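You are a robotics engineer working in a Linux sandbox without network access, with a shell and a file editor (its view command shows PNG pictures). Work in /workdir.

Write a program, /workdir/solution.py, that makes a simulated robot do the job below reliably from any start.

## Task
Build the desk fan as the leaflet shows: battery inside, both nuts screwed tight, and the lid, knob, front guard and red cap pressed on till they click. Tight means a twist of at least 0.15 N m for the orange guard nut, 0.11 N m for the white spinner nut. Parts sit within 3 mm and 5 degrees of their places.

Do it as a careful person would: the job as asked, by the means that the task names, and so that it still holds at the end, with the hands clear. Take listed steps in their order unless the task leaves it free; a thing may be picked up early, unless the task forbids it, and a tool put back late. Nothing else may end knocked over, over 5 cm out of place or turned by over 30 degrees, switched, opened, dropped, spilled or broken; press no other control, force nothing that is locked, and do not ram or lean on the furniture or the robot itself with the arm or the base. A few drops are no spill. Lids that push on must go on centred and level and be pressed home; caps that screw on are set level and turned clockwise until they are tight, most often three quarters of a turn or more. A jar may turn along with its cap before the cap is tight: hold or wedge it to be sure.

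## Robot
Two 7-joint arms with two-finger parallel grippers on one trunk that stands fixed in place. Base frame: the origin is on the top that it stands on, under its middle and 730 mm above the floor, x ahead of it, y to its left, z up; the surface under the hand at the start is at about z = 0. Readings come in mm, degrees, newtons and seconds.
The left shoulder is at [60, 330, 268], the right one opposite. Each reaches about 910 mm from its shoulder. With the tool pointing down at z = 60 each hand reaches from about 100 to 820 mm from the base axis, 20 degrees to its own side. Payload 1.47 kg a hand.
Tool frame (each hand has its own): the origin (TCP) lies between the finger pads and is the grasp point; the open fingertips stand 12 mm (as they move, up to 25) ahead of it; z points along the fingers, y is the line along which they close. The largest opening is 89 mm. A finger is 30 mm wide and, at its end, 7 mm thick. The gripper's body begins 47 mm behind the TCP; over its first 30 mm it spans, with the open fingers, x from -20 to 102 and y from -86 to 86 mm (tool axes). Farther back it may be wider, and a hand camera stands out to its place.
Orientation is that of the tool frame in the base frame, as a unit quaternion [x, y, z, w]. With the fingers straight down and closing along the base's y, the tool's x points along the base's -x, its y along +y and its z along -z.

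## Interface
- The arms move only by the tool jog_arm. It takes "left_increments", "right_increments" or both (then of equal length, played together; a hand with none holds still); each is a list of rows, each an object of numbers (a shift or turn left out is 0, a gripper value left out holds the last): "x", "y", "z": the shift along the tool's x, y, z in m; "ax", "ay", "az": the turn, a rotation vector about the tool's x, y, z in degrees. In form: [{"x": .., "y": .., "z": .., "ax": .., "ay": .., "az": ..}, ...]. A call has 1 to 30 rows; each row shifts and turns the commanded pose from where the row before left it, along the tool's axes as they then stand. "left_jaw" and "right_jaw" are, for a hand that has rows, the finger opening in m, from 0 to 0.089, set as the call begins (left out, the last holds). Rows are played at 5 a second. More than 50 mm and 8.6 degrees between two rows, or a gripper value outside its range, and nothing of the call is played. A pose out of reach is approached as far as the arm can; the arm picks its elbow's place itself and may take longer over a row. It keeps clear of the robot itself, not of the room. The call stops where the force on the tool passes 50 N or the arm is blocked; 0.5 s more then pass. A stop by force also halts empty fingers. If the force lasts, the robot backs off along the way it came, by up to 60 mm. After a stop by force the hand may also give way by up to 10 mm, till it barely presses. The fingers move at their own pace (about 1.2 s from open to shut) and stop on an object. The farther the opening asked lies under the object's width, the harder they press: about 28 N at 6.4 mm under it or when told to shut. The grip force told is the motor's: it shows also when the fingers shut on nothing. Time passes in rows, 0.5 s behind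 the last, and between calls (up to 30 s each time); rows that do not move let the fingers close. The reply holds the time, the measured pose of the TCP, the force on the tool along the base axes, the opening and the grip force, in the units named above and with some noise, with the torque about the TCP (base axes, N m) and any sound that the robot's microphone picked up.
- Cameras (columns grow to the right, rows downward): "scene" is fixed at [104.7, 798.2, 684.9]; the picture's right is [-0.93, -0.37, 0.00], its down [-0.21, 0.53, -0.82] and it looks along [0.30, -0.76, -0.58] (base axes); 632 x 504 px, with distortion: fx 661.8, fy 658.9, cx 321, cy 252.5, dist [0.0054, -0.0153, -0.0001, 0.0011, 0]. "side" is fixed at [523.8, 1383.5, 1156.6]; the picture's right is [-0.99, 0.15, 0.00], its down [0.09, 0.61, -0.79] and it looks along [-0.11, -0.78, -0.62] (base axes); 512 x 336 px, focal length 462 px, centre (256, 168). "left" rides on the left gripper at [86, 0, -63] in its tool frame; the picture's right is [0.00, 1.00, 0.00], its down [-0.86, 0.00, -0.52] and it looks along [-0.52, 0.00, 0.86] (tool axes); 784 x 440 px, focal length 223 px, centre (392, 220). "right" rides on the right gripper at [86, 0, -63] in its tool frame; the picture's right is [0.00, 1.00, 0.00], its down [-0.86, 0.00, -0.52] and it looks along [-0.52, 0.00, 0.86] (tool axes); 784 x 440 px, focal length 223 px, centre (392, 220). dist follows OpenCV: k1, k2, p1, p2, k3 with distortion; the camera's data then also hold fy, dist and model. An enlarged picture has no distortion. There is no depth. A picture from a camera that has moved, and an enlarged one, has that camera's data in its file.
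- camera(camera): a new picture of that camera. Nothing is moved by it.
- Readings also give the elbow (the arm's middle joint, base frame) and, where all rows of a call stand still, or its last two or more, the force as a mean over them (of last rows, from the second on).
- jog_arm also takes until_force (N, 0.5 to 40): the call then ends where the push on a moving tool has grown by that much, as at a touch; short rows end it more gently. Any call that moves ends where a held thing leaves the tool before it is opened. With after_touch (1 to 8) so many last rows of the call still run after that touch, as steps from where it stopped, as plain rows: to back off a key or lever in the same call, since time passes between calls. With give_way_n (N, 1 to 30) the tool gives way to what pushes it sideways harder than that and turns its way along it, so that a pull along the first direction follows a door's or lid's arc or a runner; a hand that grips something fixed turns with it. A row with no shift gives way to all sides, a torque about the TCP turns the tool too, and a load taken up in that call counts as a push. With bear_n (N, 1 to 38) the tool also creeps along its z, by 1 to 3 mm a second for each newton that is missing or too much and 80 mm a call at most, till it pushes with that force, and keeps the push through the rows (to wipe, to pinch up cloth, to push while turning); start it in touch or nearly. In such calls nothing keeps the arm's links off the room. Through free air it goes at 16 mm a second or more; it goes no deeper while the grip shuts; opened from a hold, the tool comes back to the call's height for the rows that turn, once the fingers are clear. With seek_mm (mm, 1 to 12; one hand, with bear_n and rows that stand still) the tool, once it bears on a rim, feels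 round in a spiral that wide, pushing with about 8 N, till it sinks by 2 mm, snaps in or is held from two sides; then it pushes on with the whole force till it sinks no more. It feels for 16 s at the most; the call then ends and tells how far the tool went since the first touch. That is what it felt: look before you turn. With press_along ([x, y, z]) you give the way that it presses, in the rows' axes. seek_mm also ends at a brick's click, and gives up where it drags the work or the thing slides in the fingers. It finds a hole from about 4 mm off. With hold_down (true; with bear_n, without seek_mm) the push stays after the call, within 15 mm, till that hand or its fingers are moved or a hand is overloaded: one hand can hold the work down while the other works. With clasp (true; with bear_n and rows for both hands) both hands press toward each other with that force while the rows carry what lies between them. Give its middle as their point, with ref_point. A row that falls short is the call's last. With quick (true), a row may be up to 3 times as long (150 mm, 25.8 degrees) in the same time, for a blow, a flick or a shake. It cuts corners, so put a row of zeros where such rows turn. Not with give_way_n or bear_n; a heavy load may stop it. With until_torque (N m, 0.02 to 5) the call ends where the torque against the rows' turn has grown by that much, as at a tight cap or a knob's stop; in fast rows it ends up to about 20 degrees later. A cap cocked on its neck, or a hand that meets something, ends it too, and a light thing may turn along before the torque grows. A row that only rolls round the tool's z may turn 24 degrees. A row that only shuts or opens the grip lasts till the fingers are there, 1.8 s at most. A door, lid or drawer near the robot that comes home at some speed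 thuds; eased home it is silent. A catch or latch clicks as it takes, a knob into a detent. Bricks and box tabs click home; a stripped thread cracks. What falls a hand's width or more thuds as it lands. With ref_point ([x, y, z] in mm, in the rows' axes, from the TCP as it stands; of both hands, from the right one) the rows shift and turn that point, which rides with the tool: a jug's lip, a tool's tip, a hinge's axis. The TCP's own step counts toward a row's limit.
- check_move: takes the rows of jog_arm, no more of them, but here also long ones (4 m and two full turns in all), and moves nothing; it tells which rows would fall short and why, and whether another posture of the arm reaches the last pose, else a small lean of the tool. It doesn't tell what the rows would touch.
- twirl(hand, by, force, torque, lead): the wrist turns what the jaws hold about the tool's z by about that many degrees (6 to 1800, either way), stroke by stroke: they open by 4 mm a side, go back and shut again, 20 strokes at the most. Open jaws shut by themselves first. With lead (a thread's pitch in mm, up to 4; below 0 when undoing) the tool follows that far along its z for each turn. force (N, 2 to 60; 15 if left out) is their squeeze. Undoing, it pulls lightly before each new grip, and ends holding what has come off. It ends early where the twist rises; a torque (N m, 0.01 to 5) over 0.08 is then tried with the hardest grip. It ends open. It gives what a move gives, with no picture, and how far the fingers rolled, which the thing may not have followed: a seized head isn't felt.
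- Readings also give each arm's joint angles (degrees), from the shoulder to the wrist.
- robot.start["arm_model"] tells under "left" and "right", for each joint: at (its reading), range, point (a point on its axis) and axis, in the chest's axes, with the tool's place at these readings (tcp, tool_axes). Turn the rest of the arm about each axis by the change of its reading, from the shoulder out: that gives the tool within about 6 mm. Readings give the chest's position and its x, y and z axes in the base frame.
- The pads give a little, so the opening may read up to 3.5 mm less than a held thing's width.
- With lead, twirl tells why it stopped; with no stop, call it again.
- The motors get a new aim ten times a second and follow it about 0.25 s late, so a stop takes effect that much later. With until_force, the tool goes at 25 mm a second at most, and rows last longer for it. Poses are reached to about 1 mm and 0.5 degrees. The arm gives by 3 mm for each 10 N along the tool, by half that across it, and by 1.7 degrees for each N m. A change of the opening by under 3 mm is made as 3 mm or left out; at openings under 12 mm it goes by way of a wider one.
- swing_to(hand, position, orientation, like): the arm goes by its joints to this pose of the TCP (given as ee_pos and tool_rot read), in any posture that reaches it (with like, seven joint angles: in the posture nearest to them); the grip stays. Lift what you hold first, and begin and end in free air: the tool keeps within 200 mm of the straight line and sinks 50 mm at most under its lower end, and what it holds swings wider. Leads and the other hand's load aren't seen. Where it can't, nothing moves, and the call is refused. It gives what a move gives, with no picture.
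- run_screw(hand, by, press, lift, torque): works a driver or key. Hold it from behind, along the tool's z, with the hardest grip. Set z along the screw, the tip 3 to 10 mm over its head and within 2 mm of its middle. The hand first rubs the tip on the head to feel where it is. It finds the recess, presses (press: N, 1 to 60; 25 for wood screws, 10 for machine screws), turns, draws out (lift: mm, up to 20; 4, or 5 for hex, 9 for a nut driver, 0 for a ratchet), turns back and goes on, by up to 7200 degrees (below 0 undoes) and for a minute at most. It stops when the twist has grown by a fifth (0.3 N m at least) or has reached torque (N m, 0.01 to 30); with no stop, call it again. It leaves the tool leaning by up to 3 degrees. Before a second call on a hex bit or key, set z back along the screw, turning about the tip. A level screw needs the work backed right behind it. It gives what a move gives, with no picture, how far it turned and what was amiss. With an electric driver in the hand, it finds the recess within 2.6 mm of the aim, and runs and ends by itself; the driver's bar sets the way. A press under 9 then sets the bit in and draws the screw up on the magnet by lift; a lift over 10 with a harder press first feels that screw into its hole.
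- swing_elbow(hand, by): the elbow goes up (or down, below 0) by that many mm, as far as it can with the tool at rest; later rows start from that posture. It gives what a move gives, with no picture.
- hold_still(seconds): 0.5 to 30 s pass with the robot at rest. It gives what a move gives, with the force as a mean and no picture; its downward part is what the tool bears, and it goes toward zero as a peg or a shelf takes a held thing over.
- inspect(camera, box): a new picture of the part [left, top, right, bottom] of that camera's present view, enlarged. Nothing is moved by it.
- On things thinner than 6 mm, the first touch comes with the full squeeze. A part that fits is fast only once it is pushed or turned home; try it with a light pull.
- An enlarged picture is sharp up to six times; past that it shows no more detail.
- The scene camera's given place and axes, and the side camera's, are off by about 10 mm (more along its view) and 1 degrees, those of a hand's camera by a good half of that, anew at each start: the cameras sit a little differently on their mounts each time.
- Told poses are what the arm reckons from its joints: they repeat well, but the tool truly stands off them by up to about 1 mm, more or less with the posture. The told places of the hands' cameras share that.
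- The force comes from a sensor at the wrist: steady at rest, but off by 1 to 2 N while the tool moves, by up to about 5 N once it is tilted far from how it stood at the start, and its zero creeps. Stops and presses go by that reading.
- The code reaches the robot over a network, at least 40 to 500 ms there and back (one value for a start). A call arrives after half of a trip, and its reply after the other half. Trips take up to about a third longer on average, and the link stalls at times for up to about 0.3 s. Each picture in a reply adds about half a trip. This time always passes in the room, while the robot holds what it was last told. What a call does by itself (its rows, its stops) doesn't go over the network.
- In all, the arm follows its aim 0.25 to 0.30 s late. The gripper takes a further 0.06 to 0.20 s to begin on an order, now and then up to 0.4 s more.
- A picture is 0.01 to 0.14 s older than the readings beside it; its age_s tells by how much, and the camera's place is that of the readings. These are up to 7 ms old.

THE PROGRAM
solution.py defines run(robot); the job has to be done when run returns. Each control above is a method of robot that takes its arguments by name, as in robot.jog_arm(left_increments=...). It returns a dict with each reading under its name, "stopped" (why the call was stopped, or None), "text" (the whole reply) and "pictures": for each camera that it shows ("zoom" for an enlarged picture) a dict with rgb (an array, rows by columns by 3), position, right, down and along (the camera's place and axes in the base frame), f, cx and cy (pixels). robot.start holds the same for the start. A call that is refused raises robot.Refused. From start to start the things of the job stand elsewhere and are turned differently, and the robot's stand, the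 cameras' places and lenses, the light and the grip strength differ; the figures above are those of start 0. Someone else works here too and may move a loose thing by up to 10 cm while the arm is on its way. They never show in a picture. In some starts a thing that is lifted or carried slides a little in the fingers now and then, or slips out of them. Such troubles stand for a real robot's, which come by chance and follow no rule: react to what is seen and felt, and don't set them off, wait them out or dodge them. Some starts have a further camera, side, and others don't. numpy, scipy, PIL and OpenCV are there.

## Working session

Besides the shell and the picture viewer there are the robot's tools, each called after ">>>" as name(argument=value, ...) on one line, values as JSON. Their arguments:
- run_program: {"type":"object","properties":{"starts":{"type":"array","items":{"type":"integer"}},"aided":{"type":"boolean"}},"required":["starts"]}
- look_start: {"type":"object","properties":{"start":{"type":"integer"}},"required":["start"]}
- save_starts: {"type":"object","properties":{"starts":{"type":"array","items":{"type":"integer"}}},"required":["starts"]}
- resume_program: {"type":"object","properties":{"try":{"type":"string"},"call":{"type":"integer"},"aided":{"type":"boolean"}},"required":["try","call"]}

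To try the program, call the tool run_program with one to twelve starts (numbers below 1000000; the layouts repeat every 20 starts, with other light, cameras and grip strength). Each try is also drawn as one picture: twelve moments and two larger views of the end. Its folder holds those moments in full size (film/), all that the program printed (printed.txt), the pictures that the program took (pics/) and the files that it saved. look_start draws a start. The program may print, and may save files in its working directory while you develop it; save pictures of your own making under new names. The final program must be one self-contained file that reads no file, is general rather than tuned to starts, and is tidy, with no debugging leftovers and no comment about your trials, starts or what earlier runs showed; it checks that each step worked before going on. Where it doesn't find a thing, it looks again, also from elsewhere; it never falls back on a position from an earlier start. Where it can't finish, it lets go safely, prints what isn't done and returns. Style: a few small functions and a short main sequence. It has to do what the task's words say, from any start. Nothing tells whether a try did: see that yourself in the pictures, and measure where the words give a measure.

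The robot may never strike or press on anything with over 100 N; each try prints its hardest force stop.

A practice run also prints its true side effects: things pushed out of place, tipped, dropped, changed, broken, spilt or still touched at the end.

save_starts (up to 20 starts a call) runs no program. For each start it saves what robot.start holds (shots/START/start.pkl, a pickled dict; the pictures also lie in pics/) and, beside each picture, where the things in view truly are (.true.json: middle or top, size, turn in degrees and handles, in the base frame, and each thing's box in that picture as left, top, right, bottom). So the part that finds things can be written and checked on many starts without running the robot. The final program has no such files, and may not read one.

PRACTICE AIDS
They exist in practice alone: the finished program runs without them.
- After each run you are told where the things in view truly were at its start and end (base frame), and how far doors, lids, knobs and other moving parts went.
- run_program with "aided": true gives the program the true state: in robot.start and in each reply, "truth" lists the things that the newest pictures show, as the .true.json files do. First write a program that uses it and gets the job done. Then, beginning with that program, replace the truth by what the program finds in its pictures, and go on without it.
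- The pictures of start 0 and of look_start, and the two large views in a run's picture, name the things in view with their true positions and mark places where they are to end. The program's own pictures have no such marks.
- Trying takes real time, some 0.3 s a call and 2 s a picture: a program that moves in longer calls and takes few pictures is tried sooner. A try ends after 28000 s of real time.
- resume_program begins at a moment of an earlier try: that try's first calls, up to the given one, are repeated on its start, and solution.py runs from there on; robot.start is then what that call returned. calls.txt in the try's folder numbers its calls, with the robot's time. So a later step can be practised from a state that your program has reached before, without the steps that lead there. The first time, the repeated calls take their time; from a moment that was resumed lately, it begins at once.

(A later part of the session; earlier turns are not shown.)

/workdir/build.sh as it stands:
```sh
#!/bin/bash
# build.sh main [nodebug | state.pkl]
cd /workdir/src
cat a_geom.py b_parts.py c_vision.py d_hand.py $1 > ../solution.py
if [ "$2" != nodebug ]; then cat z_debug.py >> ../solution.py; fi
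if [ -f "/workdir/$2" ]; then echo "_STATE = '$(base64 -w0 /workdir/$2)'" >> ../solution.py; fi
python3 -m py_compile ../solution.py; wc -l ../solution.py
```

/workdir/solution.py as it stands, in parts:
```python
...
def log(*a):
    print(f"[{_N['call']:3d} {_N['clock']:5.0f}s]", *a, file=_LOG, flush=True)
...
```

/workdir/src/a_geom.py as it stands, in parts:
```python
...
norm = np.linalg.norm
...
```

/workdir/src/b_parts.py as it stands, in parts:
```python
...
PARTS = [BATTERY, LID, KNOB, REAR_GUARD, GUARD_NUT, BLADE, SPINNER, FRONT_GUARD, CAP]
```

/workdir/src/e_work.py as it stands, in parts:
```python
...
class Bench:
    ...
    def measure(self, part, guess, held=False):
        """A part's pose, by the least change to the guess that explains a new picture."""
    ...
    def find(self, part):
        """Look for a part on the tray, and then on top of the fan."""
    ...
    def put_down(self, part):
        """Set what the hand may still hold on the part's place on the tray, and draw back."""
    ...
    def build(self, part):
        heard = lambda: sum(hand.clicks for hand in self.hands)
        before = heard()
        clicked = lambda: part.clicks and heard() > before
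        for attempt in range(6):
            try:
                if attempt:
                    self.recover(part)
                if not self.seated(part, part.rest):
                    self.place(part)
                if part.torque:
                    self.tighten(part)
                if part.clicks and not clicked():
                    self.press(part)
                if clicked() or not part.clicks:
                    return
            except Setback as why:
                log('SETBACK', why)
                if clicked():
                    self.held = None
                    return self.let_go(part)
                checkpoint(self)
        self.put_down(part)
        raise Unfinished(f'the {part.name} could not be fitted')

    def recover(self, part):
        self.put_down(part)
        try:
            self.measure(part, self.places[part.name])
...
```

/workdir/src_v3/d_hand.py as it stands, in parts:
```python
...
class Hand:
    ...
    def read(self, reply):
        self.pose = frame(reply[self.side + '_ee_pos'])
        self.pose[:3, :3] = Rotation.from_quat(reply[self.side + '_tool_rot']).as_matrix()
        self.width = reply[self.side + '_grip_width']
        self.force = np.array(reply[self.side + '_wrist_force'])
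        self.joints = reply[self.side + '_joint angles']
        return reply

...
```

>>> run_program(starts=[20,22], aided=true)

```text
start 20: the program ran to its end; ended at 869 s after 525 calls; force stops 0; side effects: none; picture: runs/024_start20/film.png
truly, at the start (base frame, mm): desk fan base middle [334.0, -50.0, 85.0], turned -90.0 degrees; green battery pack middle [439.0, 85.0, 14.0], turned 0.0 degrees; white rear guard middle [418.0, 232.0, 24.0], turned -90.0 degrees; blue fan blade middle [290.0, 111.0, 15.0], turned -120.0 degrees; grey battery lid middle [274.0, -202.0, 14.0], turned -90.0 degrees; yellow speed knob middle [264.0, -290.0, 13.0], turned -90.0 degrees; orange guard nut middle [374.0, -185.0, 11.0], turned -90.0 degrees; white spinner nut middle [449.0, -185.0, 15.0], turned -90.0 degrees; blue rimmed front guard middle [416.0, -332.0, 33.0], turned -90.0 degrees; red centre cap middle [264.0, -360.0, 13.0], turned -90.0 degrees; black parts tray middle [364.0, -50.0, 4.0], turned -90.0 degrees; fan leaflet middle [632.0, 278.0, 133.0], turned -89.0 degrees
truly, at the end (base frame, mm): desk fan base middle [334.0, -50.0, 85.0], turned -90.0 degrees; green battery pack middle [429.0, 57.0, 14.0], turned 7.0 degrees; white rear guard middle [418.0, 232.0, 24.0], turned -90.0 degrees; blue fan blade middle [283.0, 111.0, 15.0], turned -155.0 degrees; grey battery lid middle [280.0, -212.0, 14.0], turned -90.0 degrees; yellow speed knob middle [319.0, -392.0, 13.0], turned 117.0 degrees; orange guard nut middle [369.0, -169.0, 11.0], turned -89.0 degrees; white spinner nut middle [461.0, -230.0, 15.0], turned 67.0 degrees; blue rimmed front guard middle [416.0, -332.0, 33.0], turned -90.0 degrees; red centre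 cap middle [263.0, -374.0, 13.0], turned -85.0 degrees; black parts tray middle [364.0, -50.0, 4.0], turned -90.0 degrees
DROP knob 40 [ 263. -287.   46.] [([267.0, -290.0, 13.0], 0)]
DROP knob 120 [ 266. -291.  124.] [([274.0, -290.0, 13.0], 0)]
DROP knob 240 [ 273. -290.  243.] [([265.0, -311.0, 13.0], 0)]
DROP knob 240 [ 266. -308.  244.] [([311.0, -329.0, 13.0], 0)]
DROP knob 240 [ 308. -329.  244.] [([319.0, -392.0, 13.0], 180)]
DROP spinner nut 40 [ 448. -185.   44.] [([461.0, -230.0, 15.0], 180)]
FAIL red cap the red cap has moved
DROP guard nut 40 [ 372. -185.   44.] [([372.0, -182.0, 11.0], 0)]
DROP guard nut 120 [ 371. -182.  124.] [([377.0, -182.0, 11.0], 0)]
DROP guard nut 240 [ 375. -182.  244.] [([364.0, -180.0, 11.0], 0)]
DROP guard nut 240 [ 362. -181.  244.] [([367.0, -171.0, 11.0], 0)]
DROP guard nut 240 [ 366. -171.  245.] [([369.0, -169.0, 11.0], 0)]
DROP lid 40 [ 272. -203.   44.] [([267.0, -208.0, 14.0], 0)]
DROP lid 120 [ 266. -209.  124.] [([266.0, -203.0, 14.0], 0)]
DROP lid 240 [ 265. -204.  244.] [([266.0, -203.0, 14.0], 0)]
DROP lid 240 [ 264. -204.  244.] [([274.0, -198.0, 14.0], 0)]
DROP lid 240 [ 272. -199.  244.] [([280.0, -212.0, 14.0], 0)]
DROP battery 40 [435.  85.  44.] [([434.0, 85.0, 14.0], 0)]
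DROP battery 120 [431.  86. 124.] [([430.0, 83.0, 14.0], 0)]
DROP battery 240 [430.  84. 244.] [([429.0, 57.0, 14.0], 180)]
DROP blade 40 [296. 120.  44.] [([286.0, 108.0, 15.0], 0)]
DROP blade 120 [293. 117. 124.] [([284.0, 109.0, 15.0], 0)]
DROP blade 240 [291. 118. 244.] [([281.0, 111.0, 15.0], 0)]
DROP blade 240 [289. 121. 243.] [([289.0, 110.0, 15.0], 0)]
DROP blade 240 [298. 117. 244.] [([283.0, 111.0, 15.0], 0)]

start 22: the program ran to its end; ended at 744 s after 447 calls; force stops 0; side effects: none; picture: runs/024_start22/film.png
truly, at the start (base frame, mm): desk fan base middle [332.0, -52.0, 85.0], turned -90.0 degrees; green battery pack middle [437.0, 84.0, 14.0], turned 0.0 degrees; white rear guard middle [416.0, 231.0, 24.0], turned -90.0 degrees; blue fan blade middle [288.0, 109.0, 15.0], turned -120.0 degrees; grey battery lid middle [273.0, -204.0, 14.0], turned -90.0 degrees; yellow speed knob middle [263.0, -292.0, 13.0], turned -90.0 degrees; orange guard nut middle [373.0, -186.0, 11.0], turned -90.0 degrees; white spinner nut middle [448.0, -186.0, 15.0], turned -90.0 degrees; blue rimmed front guard middle [415.0, -333.0, 33.0], turned -90.0 degrees; red centre cap middle [263.0, -362.0, 13.0], turned -90.0 degrees; black parts tray middle [362.0, -51.0, 4.0], turned -90.0 degrees; fan leaflet middle [635.0, 275.0, 133.0], turned -89.0 degrees
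truly, at the end (base frame, mm): desk fan base middle [332.0, -52.0, 85.0], turned -90.0 degrees; green battery pack middle [383.0, 65.0, 14.0], turned 0.0 degrees; white rear guard middle [416.0, 231.0, 24.0], turned -90.0 degrees; blue fan blade middle [284.0, 121.0, 15.0], turned -139.0 degrees; grey battery lid middle [264.0, -201.0, 14.0], turned -90.0 degrees; yellow speed knob middle [278.0, -282.0, 17.0], turned -81.0 degrees; orange guard nut middle [373.0, -186.0, 11.0], turned -90.0 degrees; white spinner nut middle [334.0, -153.0, 15.0], turned -40.0 degrees; blue rimmed front guard middle [415.0, -333.0, 33.0], turned -90.0 degrees; red centre cap middle [172.0, -454.0, 9.0], turned -90.0 degrees; black parts tray middle [362.0, -51.0, 4.0], turned -90.0 degrees
DROP knob 40 [ 264. -288.   43.] [([262.0, -289.0, 13.0], 0)]
DROP knob 120 [ 262. -284.  124.] [([278.0, -283.0, 17.0], 89)]
DROP spinner nut 40 [ 448. -185.   44.] [([446.0, -185.0, 15.0], 0)]
DROP spinner nut 120 [ 447. -185.  124.] [([439.0, -174.0, 15.0], 0)]
DROP spinner nut 240 [ 437. -173.  244.] [([335.0, -154.0, 15.0], 180)]
DROP red cap 40 [ 266. -365.   45.] [([267.0, -365.0, 13.0], 0)]
DROP red cap 120 [ 267. -365.  124.] [([271.0, -367.0, 13.0], 0)]
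DROP red cap 240 [ 270. -367.  244.] [([270.0, -364.0, 13.0], 0)]
DROP red cap 240 [ 270. -364.  244.] [([172.0, -454.0, 9.0], 180)]
FAIL guard nut the fingers met something beside the guard nut
DROP lid 40 [ 273. -204.   44.] [([273.0, -203.0, 14.0], 0)]
DROP lid 120 [ 273. -204.  124.] [([272.0, -201.0, 14.0], 0)]
DROP lid 240 [ 271. -201.  244.] [([265.0, -204.0, 14.0], 0)]
DROP lid 240 [ 265. -203.  244.] [([266.0, -201.0, 14.0], 0)]
DROP lid 240 [ 265. -201.  244.] [([264.0, -201.0, 14.0], 0)]
FAIL battery the battery is not where it was expected
DROP blade 40 [294. 118.  44.] [([287.0, 109.0, 15.0], 0)]
DROP blade 120 [294. 118. 124.] [([287.0, 118.0, 15.0], 0)]
DROP blade 240 [294. 126. 244.] [([280.0, 125.0, 15.0], 0)]
DROP blade 240 [287. 133. 244.] [([285.0, 112.0, 15.0], 0)]
DROP blade 240 [293. 121. 244.] [([284.0, 121.0, 15.0], 0)]
```

```bash
cd /workdir && python3 - <<'E'
def sub(f,a,b):
    s=open('src/'+f).read(); assert s.count(a)==1,(f,a,s.count(a)); open('src/'+f,'w').write(s.replace(a,b))
sub('e_work.py',"""        self.put_down(part)
        try:
            self.measure(part, self.places[part.name])
        except Setback:
            self.find(part)
        if norm""","""        \"\"\"Free the hand, and find out anew where the part and its neighbours are.\"\"\"
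        self.put_down(part)
        for loose in PARTS[PARTS.index(part):]:
            if norm((self.places[loose.name] - self.places[part.name])[:3, 3]) < loose.radius + 70:
                try:
                    self.measure(loose, self.places[loose.name])
                except Setback:
                    self.find(loose)
        if norm""")
E
./build.sh e_work.py
```

```text
889 ../solution.py
```

>>> run_program(starts=[32,33,34,35,36,37,38,39,41,43,46,48])

```text
start 32: the program ran to its end; ended at 1184 s after 439 calls; force stops 0; side effects: none; picture: runs/025_start32/film.png
truly, at the start (base frame, mm): desk fan base middle [284.0, 0.0, 85.0], turned -90.0 degrees; green battery pack middle [389.0, 135.0, 14.0], turned 0.0 degrees; white rear guard middle [368.0, 282.0, 24.0], turned -90.0 degrees; blue fan blade middle [240.0, 161.0, 15.0], turned -120.0 degrees; grey battery lid middle [224.0, -152.0, 14.0], turned -90.0 degrees; yellow speed knob middle [214.0, -240.0, 13.0], turned -90.0 degrees; orange guard nut middle [324.0, -135.0, 11.0], turned -90.0 degrees; white spinner nut middle [399.0, -135.0, 15.0], turned -90.0 degrees; blue rimmed front guard middle [366.0, -282.0, 33.0], turned -90.0 degrees; red centre cap middle [214.0, -310.0, 13.0], turned -90.0 degrees; fan leaflet middle [581.0, 310.0, 133.0], turned -90.0 degrees; black parts tray middle [314.0, 0.0, 4.0], turned -90.0 degrees
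truly, at the end (base frame, mm): desk fan base middle [285.0, 1.0, 85.0], turned -90.0 degrees; green battery pack middle [224.0, 23.0, 23.0], turned -91.0 degrees; white rear guard middle [353.0, 1.0, 129.0], turned -119.0 degrees; blue fan blade middle [343.0, 7.0, 143.0], turned 148.0 degrees; grey battery lid middle [224.0, 24.0, 43.0], turned -90.0 degrees; yellow speed knob middle [223.0, -50.0, 47.0], turned -50.0 degrees; orange guard nut middle [352.0, 1.0, 119.0], turned 36.0 degrees; white spinner nut middle [352.0, 1.0, 164.0], turned 58.0 degrees; blue rimmed front guard middle [353.0, 1.0, 171.0], turned -63.0 degrees; red centre cap middle [353.0, 1.0, 201.0], turned -45.0 degrees; fan leaflet middle [581.0, 310.0, 133.0], turned -90.0 degrees

start 33: the program ran to its end; ended at 1115 s after 433 calls; force stops 0; side effects: none; picture: runs/025_start33/film.png
truly, at the start (base frame, mm): desk fan base middle [334.0, -100.0, 85.0], turned -90.0 degrees; green battery pack middle [439.0, 35.0, 14.0], turned 0.0 degrees; white rear guard middle [418.0, 182.0, 24.0], turned -90.0 degrees; blue fan blade middle [290.0, 61.0, 15.0], turned -120.0 degrees; grey battery lid middle [274.0, -252.0, 14.0], turned -90.0 degrees; yellow speed knob middle [264.0, -340.0, 13.0], turned -90.0 degrees; orange guard nut middle [374.0, -235.0, 11.0], turned -90.0 degrees; white spinner nut middle [449.0, -235.0, 15.0], turned -90.0 degrees; blue rimmed front guard middle [416.0, -382.0, 33.0], turned -90.0 degrees; red centre cap middle [264.0, -410.0, 13.0], turned -90.0 degrees; black parts tray middle [364.0, -100.0, 4.0], turned -90.0 degrees; fan leaflet middle [631.0, 210.0, 133.0], turned -90.0 degrees
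truly, at the end (base frame, mm): desk fan base middle [336.0, -98.0, 85.0], turned -93.0 degrees; green battery pack middle [277.0, -72.0, 23.0], turned -94.0 degrees; white rear guard middle [403.0, -102.0, 129.0], turned -125.0 degrees; blue fan blade middle [396.0, -93.0, 143.0], turned 138.0 degrees; grey battery lid middle [276.0, -73.0, 43.0], turned -93.0 degrees; yellow speed knob middle [272.0, -147.0, 47.0], turned 56.0 degrees; orange guard nut middle [404.0, -102.0, 119.0], turned 47.0 degrees; white spinner nut middle [404.0, -102.0, 164.0], turned -31.0 degrees; blue rimmed front guard middle [403.0, -102.0, 171.0], turned -44.0 degrees; red centre cap middle [403.0, -102.0, 201.0], turned -30.0 degrees; fan leaflet middle [631.0, 210.0, 133.0], turned -90.0 degrees; black parts tray middle [365.0, -100.0, 4.0], turned -90.0 degrees

start 34: the program ran to its end; ended at 1161 s after 493 calls; force stops 0; side effects: none; picture: runs/025_start34/film.png
truly, at the start (base frame, mm): desk fan base middle [284.0, 0.0, 85.0], turned -90.0 degrees; green battery pack middle [389.0, 135.0, 14.0], turned 0.0 degrees; white rear guard middle [368.0, 282.0, 24.0], turned -90.0 degrees; blue fan blade middle [240.0, 161.0, 15.0], turned -120.0 degrees; grey battery lid middle [224.0, -152.0, 14.0], turned -90.0 degrees; yellow speed knob middle [214.0, -240.0, 13.0], turned -90.0 degrees; orange guard nut middle [324.0, -135.0, 11.0], turned -90.0 degrees; white spinner nut middle [399.0, -135.0, 15.0], turned -90.0 degrees; blue rimmed front guard middle [366.0, -282.0, 33.0], turned -90.0 degrees; red centre cap middle [214.0, -310.0, 13.0], turned -90.0 degrees; fan leaflet middle [581.0, 310.0, 133.0], turned -90.0 degrees; black parts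 tray middle [314.0, 0.0, 4.0], turned -90.0 degrees
truly, at the end (base frame, mm): desk fan base middle [285.0, 0.0, 85.0], turned -90.0 degrees; green battery pack middle [223.0, 22.0, 23.0], turned -90.0 degrees; white rear guard middle [352.0, 0.0, 129.0], turned -114.0 degrees; blue fan blade middle [344.0, 7.0, 143.0], turned 146.0 degrees; grey battery lid middle [223.0, 22.0, 43.0], turned -90.0 degrees; yellow speed knob middle [223.0, -52.0, 47.0], turned -44.0 degrees; orange guard nut middle [352.0, 0.0, 119.0], turned 35.0 degrees; white spinner nut middle [352.0, 0.0, 164.0], turned 14.0 degrees; blue rimmed front guard middle [352.0, 0.0, 171.0], turned -60.0 degrees; red centre cap middle [352.0, 0.0, 201.0], turned -60.0 degrees; fan leaflet middle [581.0, 310.0, 133.0], turned -90.0 degrees

start 35: the program ran to its end; ended at 1218 s after 526 calls; force stops 0; side effects: none; picture: runs/025_start35/film.png
truly, at the start (base frame, mm): desk fan base middle [284.0, 0.0, 85.0], turned -90.0 degrees; green battery pack middle [389.0, 135.0, 14.0], turned 0.0 degrees; white rear guard middle [368.0, 282.0, 24.0], turned -90.0 degrees; blue fan blade middle [240.0, 161.0, 15.0], turned -120.0 degrees; grey battery lid middle [224.0, -152.0, 14.0], turned -90.0 degrees; yellow speed knob middle [214.0, -240.0, 13.0], turned -90.0 degrees; orange guard nut middle [324.0, -135.0, 11.0], turned -90.0 degrees; white spinner nut middle [399.0, -135.0, 15.0], turned -90.0 degrees; blue rimmed front guard middle [366.0, -282.0, 33.0], turned -90.0 degrees; red centre cap middle [214.0, -310.0, 13.0], turned -90.0 degrees; black parts tray middle [314.0, 0.0, 4.0], turned -90.0 degrees; fan leaflet middle [581.0, 310.0, 133.0], turned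 -90.0 degrees
truly, at the end (base frame, mm): desk fan base middle [286.0, 0.0, 85.0], turned -90.0 degrees; green battery pack middle [225.0, 22.0, 23.0], turned -90.0 degrees; white rear guard middle [354.0, 0.0, 129.0], turned -119.0 degrees; blue fan blade middle [346.0, 8.0, 143.0], turned 135.0 degrees; grey battery lid middle [224.0, 22.0, 43.0], turned -90.0 degrees; yellow speed knob middle [224.0, -52.0, 47.0], turned -49.0 degrees; orange guard nut middle [353.0, 0.0, 119.0], turned 28.0 degrees; white spinner nut middle [353.0, 0.0, 164.0], turned 18.0 degrees; blue rimmed front guard middle [354.0, 0.0, 171.0], turned -60.0 degrees; red centre cap middle [42.0, -219.0, 9.0], turned -74.0 degrees; fan leaflet middle [581.0, 310.0, 133.0], turned -90.0 degrees
Not done: red cap, because the red cap could not be fitted.

start 36: the program ran to its end; ended at 1167 s after 460 calls; force stops 0; side effects: none; picture: runs/025_start36/film.png
truly, at the start (base frame, mm): desk fan base middle [284.0, 0.0, 85.0], turned -90.0 degrees; green battery pack middle [389.0, 135.0, 14.0], turned 0.0 degrees; white rear guard middle [368.0, 282.0, 24.0], turned -90.0 degrees; blue fan blade middle [240.0, 161.0, 15.0], turned -120.0 degrees; grey battery lid middle [224.0, -152.0, 14.0], turned -90.0 degrees; yellow speed knob middle [214.0, -240.0, 13.0], turned -90.0 degrees; orange guard nut middle [324.0, -135.0, 11.0], turned -90.0 degrees; white spinner nut middle [399.0, -135.0, 15.0], turned -90.0 degrees; blue rimmed front guard middle [366.0, -282.0, 33.0], turned -90.0 degrees; red centre cap middle [214.0, -310.0, 13.0], turned -90.0 degrees; fan leaflet middle [581.0, 310.0, 133.0], turned -90.0 degrees; black parts tray middle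 [314.0, 0.0, 4.0], turned -90.0 degrees
truly, at the end (base frame, mm): desk fan base middle [285.0, 0.0, 85.0], turned -90.0 degrees; green battery pack middle [224.0, 21.0, 23.0], turned -90.0 degrees; white rear guard middle [353.0, -1.0, 129.0], turned -116.0 degrees; blue fan blade middle [343.0, 5.0, 143.0], turned 150.0 degrees; grey battery lid middle [223.0, 22.0, 43.0], turned -90.0 degrees; yellow speed knob middle [223.0, -52.0, 47.0], turned -48.0 degrees; orange guard nut middle [352.0, -1.0, 119.0], turned 76.0 degrees; white spinner nut middle [352.0, -1.0, 164.0], turned 16.0 degrees; blue rimmed front guard middle [353.0, -1.0, 171.0], turned -60.0 degrees; red centre cap middle [353.0, -1.0, 201.0], turned -60.0 degrees; fan leaflet middle [581.0, 310.0, 133.0], turned -90.0 degrees

start 37: the program ran to its end; ended at 1126 s after 481 calls; force stops 0; side effects: none; picture: runs/025_start37/film.png
truly, at the start (base frame, mm): desk fan base middle [284.0, 0.0, 85.0], turned -90.0 degrees; green battery pack middle [389.0, 135.0, 14.0], turned 0.0 degrees; white rear guard middle [368.0, 282.0, 24.0], turned -90.0 degrees; blue fan blade middle [240.0, 161.0, 15.0], turned -120.0 degrees; grey battery lid middle [224.0, -152.0, 14.0], turned -90.0 degrees; yellow speed knob middle [214.0, -240.0, 13.0], turned -90.0 degrees; orange guard nut middle [324.0, -135.0, 11.0], turned -90.0 degrees; white spinner nut middle [399.0, -135.0, 15.0], turned -90.0 degrees; blue rimmed front guard middle [366.0, -282.0, 33.0], turned -90.0 degrees; red centre cap middle [214.0, -310.0, 13.0], turned -90.0 degrees; black parts tray middle [314.0, 0.0, 4.0], turned -90.0 degrees; fan leaflet middle [581.0, 310.0, 133.0], turned -90.0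 degrees
truly, at the end (base frame, mm): desk fan base middle [285.0, 1.0, 85.0], turned -90.0 degrees; green battery pack middle [224.0, 23.0, 23.0], turned -90.0 degrees; white rear guard middle [353.0, 1.0, 129.0], turned -119.0 degrees; blue fan blade middle [346.0, 10.0, 143.0], turned 130.0 degrees; grey battery lid middle [224.0, 23.0, 43.0], turned -90.0 degrees; yellow speed knob middle [223.0, -51.0, 47.0], turned -46.0 degrees; orange guard nut middle [353.0, 1.0, 119.0], turned 35.0 degrees; white spinner nut middle [353.0, 1.0, 164.0], turned 63.0 degrees; blue rimmed front guard middle [353.0, 1.0, 171.0], turned -64.0 degrees; red centre cap middle [353.0, 1.0, 201.0], turned -59.0 degrees; fan leaflet middle [581.0, 310.0, 133.0], turned -90.0 degrees

start 38: the program ran to its end; ended at 1077 s after 417 calls; force stops 0; side effects: none; picture: runs/025_start38/film.png
truly, at the start (base frame, mm): desk fan base middle [284.0, 0.0, 85.0], turned -90.0 degrees; green battery pack middle [389.0, 135.0, 14.0], turned 0.0 degrees; white rear guard middle [368.0, 282.0, 24.0], turned -90.0 degrees; blue fan blade middle [240.0, 161.0, 15.0], turned -120.0 degrees; grey battery lid middle [224.0, -152.0, 14.0], turned -90.0 degrees; yellow speed knob middle [214.0, -240.0, 13.0], turned -90.0 degrees; orange guard nut middle [324.0, -135.0, 11.0], turned -90.0 degrees; white spinner nut middle [399.0, -135.0, 15.0], turned -90.0 degrees; blue rimmed front guard middle [366.0, -282.0, 33.0], turned -90.0 degrees; red centre cap middle [214.0, -310.0, 13.0], turned -90.0 degrees; black parts tray middle [314.0, 0.0, 4.0], turned -90.0 degrees; fan leaflet middle [581.0, 310.0, 133.0], turned -90.0 degrees
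truly, at the end (base frame, mm): desk fan base middle [285.0, 1.0, 85.0], turned -90.0 degrees; green battery pack middle [224.0, 22.0, 23.0], turned -90.0 degrees; white rear guard middle [353.0, 1.0, 129.0], turned -119.0 degrees; blue fan blade middle [350.0, 11.0, 143.0], turned 109.0 degrees; grey battery lid middle [223.0, 23.0, 43.0], turned -90.0 degrees; yellow speed knob middle [223.0, -51.0, 47.0], turned -45.0 degrees; orange guard nut middle [352.0, 1.0, 119.0], turned 28.0 degrees; white spinner nut middle [352.0, 1.0, 164.0], turned 59.0 degrees; blue rimmed front guard middle [353.0, 1.0, 171.0], turned -77.0 degrees; red centre cap middle [353.0, 1.0, 201.0], turned -59.0 degrees; fan leaflet middle [581.0, 310.0, 133.0], turned -90.0 degrees

start 39: the program ran to its end; ended at 1173 s after 444 calls; force stops 0; side effects: none; picture: runs/025_start39/film.png
truly, at the start (base frame, mm): desk fan base middle [284.0, 0.0, 85.0], turned -90.0 degrees; green battery pack middle [389.0, 135.0, 14.0], turned 0.0 degrees; white rear guard middle [368.0, 282.0, 24.0], turned -90.0 degrees; blue fan blade middle [240.0, 161.0, 15.0], turned -120.0 degrees; grey battery lid middle [224.0, -152.0, 14.0], turned -90.0 degrees; yellow speed knob middle [214.0, -240.0, 13.0], turned -90.0 degrees; orange guard nut middle [324.0, -135.0, 11.0], turned -90.0 degrees; white spinner nut middle [399.0, -135.0, 15.0], turned -90.0 degrees; blue rimmed front guard middle [366.0, -282.0, 33.0], turned -90.0 degrees; red centre cap middle [214.0, -310.0, 13.0], turned -90.0 degrees; black parts tray middle [314.0, 0.0, 4.0], turned -90.0 degrees; fan leaflet middle [581.0, 310.0, 133.0], turned -90.0 degrees
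truly, at the end (base frame, mm): desk fan base middle [285.0, 1.0, 85.0], turned -90.0 degrees; green battery pack middle [224.0, 23.0, 23.0], turned -90.0 degrees; white rear guard middle [353.0, 2.0, 129.0], turned -118.0 degrees; blue fan blade middle [361.0, 10.0, 143.0], turned 52.0 degrees; grey battery lid middle [224.0, 23.0, 43.0], turned -90.0 degrees; yellow speed knob middle [224.0, -51.0, 47.0], turned -44.0 degrees; orange guard nut middle [353.0, 1.0, 119.0], turned 81.0 degrees; white spinner nut middle [353.0, 1.0, 164.0], turned 59.0 degrees; blue rimmed front guard middle [353.0, 2.0, 171.0], turned -60.0 degrees; red centre cap middle [353.0, 2.0, 201.0], turned -30.0 degrees; fan leaflet middle [581.0, 310.0, 133.0], turned -90.0 degrees

start 41: the program ran to its end; ended at 1174 s after 453 calls; force stops 0; side effects: none; picture: runs/025_start41/film.png
truly, at the start (base frame, mm): desk fan base middle [331.0, -102.0, 85.0], turned -90.0 degrees; green battery pack middle [437.0, 33.0, 14.0], turned 0.0 degrees; white rear guard middle [415.0, 180.0, 24.0], turned -90.0 degrees; blue fan blade middle [287.0, 58.0, 15.0], turned -120.0 degrees; grey battery lid middle [272.0, -254.0, 14.0], turned -90.0 degrees; yellow speed knob middle [262.0, -342.0, 13.0], turned -90.0 degrees; orange guard nut middle [372.0, -237.0, 11.0], turned -90.0 degrees; white spinner nut middle [447.0, -237.0, 15.0], turned -90.0 degrees; blue rimmed front guard middle [414.0, -384.0, 33.0], turned -90.0 degrees; red centre cap middle [262.0, -412.0, 13.0], turned -90.0 degrees; fan leaflet middle [628.0, 214.0, 133.0], turned -89.0 degrees; black parts tray middle [362.0, -102.0, 4.0], turned -90.0 degrees
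truly, at the end (base frame, mm): desk fan base middle [332.0, -102.0, 85.0], turned -90.0 degrees; green battery pack middle [271.0, -80.0, 23.0], turned -90.0 degrees; white rear guard middle [400.0, -102.0, 129.0], turned -120.0 degrees; blue fan blade middle [391.0, -96.0, 143.0], turned 149.0 degrees; grey battery lid middle [271.0, -80.0, 43.0], turned -90.0 degrees; yellow speed knob middle [271.0, -154.0, 47.0], turned -22.0 degrees; orange guard nut middle [400.0, -102.0, 119.0], turned 34.0 degrees; white spinner nut middle [400.0, -102.0, 164.0], turned 46.0 degrees; blue rimmed front guard middle [400.0, -102.0, 171.0], turned -44.0 degrees; red centre cap middle [400.0, -102.0, 201.0], turned -30.0 degrees; fan leaflet middle [628.0, 214.0, 133.0], turned -89.0 degrees; black parts tray middle [362.0, -102.0, 4.0], turned -90.0 degrees

start 43: the program ran to its end; ended at 1123 s after 493 calls; force stops 0; side effects: none; picture: runs/025_start43/film.png
truly, at the start (base frame, mm): desk fan base middle [337.0, -8.0, 85.0], turned -90.0 degrees; green battery pack middle [442.0, 128.0, 14.0], turned 0.0 degrees; white rear guard middle [421.0, 275.0, 24.0], turned -90.0 degrees; blue fan blade middle [293.0, 153.0, 15.0], turned -120.0 degrees; grey battery lid middle [278.0, -160.0, 14.0], turned -90.0 degrees; yellow speed knob middle [268.0, -248.0, 13.0], turned -90.0 degrees; orange guard nut middle [378.0, -143.0, 11.0], turned -90.0 degrees; white spinner nut middle [473.0, -139.0, 15.0], turned -60.0 degrees; blue rimmed front guard middle [420.0, -289.0, 33.0], turned -90.0 degrees; red centre cap middle [269.0, -318.0, 13.0], turned -90.0 degrees; black parts tray middle [368.0, -8.0, 4.0], turned -90.0 degrees; fan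 leaflet middle [631.0, 310.0, 133.0], turned -90.0 degrees; mailer leaflet middle [613.0, -80.0, 783.0], turned -90.0 degrees
truly, at the end (base frame, mm): desk fan base middle [338.0, -7.0, 85.0], turned -90.0 degrees; green battery pack middle [277.0, 16.0, 23.0], turned -90.0 degrees; white rear guard middle [406.0, -8.0, 129.0], turned -119.0 degrees; blue fan blade middle [415.0, -1.0, 143.0], turned 39.0 degrees; grey battery lid middle [277.0, 15.0, 43.0], turned -90.0 degrees; yellow speed knob middle [277.0, -59.0, 47.0], turned -75.0 degrees; orange guard nut middle [406.0, -7.0, 119.0], turned 29.0 degrees; white spinner nut middle [406.0, -7.0, 164.0], turned -114.0 degrees; blue rimmed front guard middle [406.0, -8.0, 171.0], turned -63.0 degrees; red centre cap middle [406.0, -8.0, 201.0], turned -45.0 degrees; fan leaflet middle [631.0, 310.0, 133.0], turned -90.0 degrees

start 46: the program ran to its end; ended at 1054 s after 435 calls; force stops 0; side effects: none; picture: runs/025_start46/film.png
truly, at the start (base frame, mm): desk fan base middle [334.0, -50.0, 85.0], turned -90.0 degrees; green battery pack middle [439.0, 85.0, 14.0], turned 0.0 degrees; white rear guard middle [418.0, 232.0, 24.0], turned -90.0 degrees; blue fan blade middle [290.0, 111.0, 15.0], turned -120.0 degrees; grey battery lid middle [274.0, -202.0, 14.0], turned -90.0 degrees; yellow speed knob middle [264.0, -290.0, 13.0], turned -90.0 degrees; orange guard nut middle [374.0, -185.0, 11.0], turned -90.0 degrees; white spinner nut middle [449.0, -185.0, 15.0], turned -90.0 degrees; blue rimmed front guard middle [416.0, -332.0, 33.0], turned -90.0 degrees; red centre cap middle [264.0, -360.0, 13.0], turned -90.0 degrees; black parts tray middle [364.0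, -50.0, 4.0], turned -90.0 degrees; fan leaflet middle [633.0, 198.0, 133.0], turned -91.0 degrees
truly, at the end (base frame, mm): desk fan base middle [335.0, -51.0, 85.0], turned -91.0 degrees; green battery pack middle [274.0, -28.0, 23.0], turned -91.0 degrees; white rear guard middle [401.0, -52.0, 129.0], turned -119.0 degrees; blue fan blade middle [411.0, -45.0, 143.0], turned 40.0 degrees; grey battery lid middle [273.0, -28.0, 43.0], turned -91.0 degrees; yellow speed knob middle [272.0, -102.0, 47.0], turned -91.0 degrees; orange guard nut middle [402.0, -52.0, 119.0], turned 28.0 degrees; white spinner nut middle [402.0, -52.0, 164.0], turned -32.0 degrees; blue rimmed front guard middle [401.0, -52.0, 171.0], turned -45.0 degrees; red centre cap middle [401.0, -52.0, 201.0], turned -30.0 degrees; fan leaflet middle [633.0, 198.0, 133.0], turned -91.0 degrees

start 48: the program ran to its end; ended at 1039 s after 414 calls; force stops 0; side effects: none; picture: runs/025_start48/film.png
truly, at the start (base frame, mm): desk fan base middle [284.0, -100.0, 85.0], turned -90.0 degrees; green battery pack middle [389.0, 35.0, 14.0], turned 0.0 degrees; white rear guard middle [368.0, 182.0, 24.0], turned -90.0 degrees; blue fan blade middle [240.0, 61.0, 15.0], turned -120.0 degrees; grey battery lid middle [224.0, -252.0, 14.0], turned -90.0 degrees; yellow speed knob middle [214.0, -340.0, 13.0], turned -90.0 degrees; orange guard nut middle [324.0, -235.0, 11.0], turned -90.0 degrees; white spinner nut middle [399.0, -235.0, 15.0], turned -90.0 degrees; blue rimmed front guard middle [366.0, -382.0, 33.0], turned -90.0 degrees; red centre cap middle [229.0, -429.0, 13.0], turned 1.0 degrees; black parts tray middle [314.0, -100.0, 4.0],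 turned -90.0 degrees; fan leaflet middle [583.0, 220.0, 133.0], turned -91.0 degrees
truly, at the end (base frame, mm): desk fan base middle [285.0, -100.0, 85.0], turned -91.0 degrees; green battery pack middle [224.0, -77.0, 23.0], turned -91.0 degrees; white rear guard middle [354.0, -101.0, 129.0], turned -106.0 degrees; blue fan blade middle [344.0, -95.0, 143.0], turned 151.0 degrees; grey battery lid middle [224.0, -77.0, 43.0], turned -91.0 degrees; yellow speed knob middle [223.0, -151.0, 47.0], turned -30.0 degrees; orange guard nut middle [353.0, -101.0, 119.0], turned 0.0 degrees; white spinner nut middle [353.0, -101.0, 164.0], turned 54.0 degrees; blue rimmed front guard middle [354.0, -101.0, 171.0], turned -30.0 degrees; red centre cap middle [354.0, -101.0, 201.0], turned 59.0 degrees; fan leaflet middle [583.0, 220.0, 133.0], turned -91.0 degrees; black parts tray middle [315.0, -99.0, 4.0], turned -90.0 degrees
```

```bash
cd /workdir && cp solution.py solution_025.py && cat > sm.sh <<'E'
#!/bin/bash
# sm.sh RUN : clicks, nuts, setbacks, pecks and peak force of each try
for d in /workdir/runs/$1_*; do
echo "== $(basename $d): clicks $(grep -c 'heard:.*snap' $d/log.txt) tight $(grep -c 'twirl.*torque asked' $d/log.txt) thuds $(grep -c 'thud' $d/log.txt) $(cat $d/printed.txt | head -3)"
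grep -E "SETBACK|REFUSED|resight|confirm|crack|RIGHT" $d/log.txt | sed -e 's/SETBACK //; s/; the comm.*//' | cut -c1-170
done
E
chmod +x sm.sh; ./sm.sh 025
```

```text
== 025_start32: clicks 4 tight 2 thuds 0 
[344   996s] the rear guard is not where it was expected
== 025_start33: clicks 4 tight 2 thuds 0 
== 025_start34: clicks 4 tight 2 thuds 0 
[144   239s] the battery does not sit right
[155   258s] the fingers met something beside the battery
== 025_start35: clicks 3 tight 2 thuds 1 Not done: red cap, because the red cap could not be fitted.
[170   277s] the lid did not go onto its seat
[470  1111s] stopped in row 9 (right hand): the held thing left the tool
[474  1119s] the red cap has moved
[478  1129s] the red cap is not where it was expected
[490  1148s] confirm [  39.41 -219.21   -2.86] yaw 0.0 tilt [0.11 0.11] 0.9663865546218487
[492  1153s] the hand fell short of its goal
[505  1174s] confirm [  41.18 -219.35   -1.06] yaw 0.0 tilt [-0.   -0.39] 0.9491525423728814
[507  1180s] the hand fell short of its goal
[520  1200s] confirm [  42.03 -219.59   -0.13] yaw 0.0 tilt [ 0.08 -0.6 ] 0.940677966101695
[522  1206s] the hand fell short of its goal
== 025_start36: clicks 4 tight 2 thuds 0 
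[201   385s] stopped in row 5 (left hand): the held thing left the tool
== 025_start37: clicks 4 tight 2 thuds 0 
[355   918s] stopped in row 8 (right hand): the held thing left the tool
[370   942s] stopped in row 5 (right hand): the held thing left the tool
== 025_start38: clicks 4 tight 2 thuds 0 
[317   896s] the front guard is not where it was expected
== 025_start39: clicks 4 tight 2 thuds 0 
== 025_start41: clicks 4 tight 2 thuds 0 
[140   270s] the knob is not where it was expected
[207   403s] stopped in row 10 (left hand): the held thing left the tool
== 025_start43: clicks 4 tight 2 thuds 0 
[128   218s] stopped in row 6 (right hand): the held thing left the tool
[137   231s] the lid has moved
[151   248s] confirm [533.67 110.76  60.82] yaw -14.7 tilt [-28.   -16.44] 0.5128205128205128
[156   252s] confirm [270.43  27.29  98.53] yaw 87.7 tilt [  8.12 -22.09] 0.375
[166   259s] confirm [280.67 -10.63 203.61] yaw 0.7 tilt [24.93 -0.98] 0.43548387096774194
[178   268s] confirm [265.12  14.79  39.46] yaw 80.3 tilt [-0.98  0.47] 0.9114583333333334
== 025_start46: clicks 4 tight 2 thuds 0 
== 025_start48: clicks 4 tight 2 thuds 0 
[282   653s] the spinner nut is not where it was expected
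```

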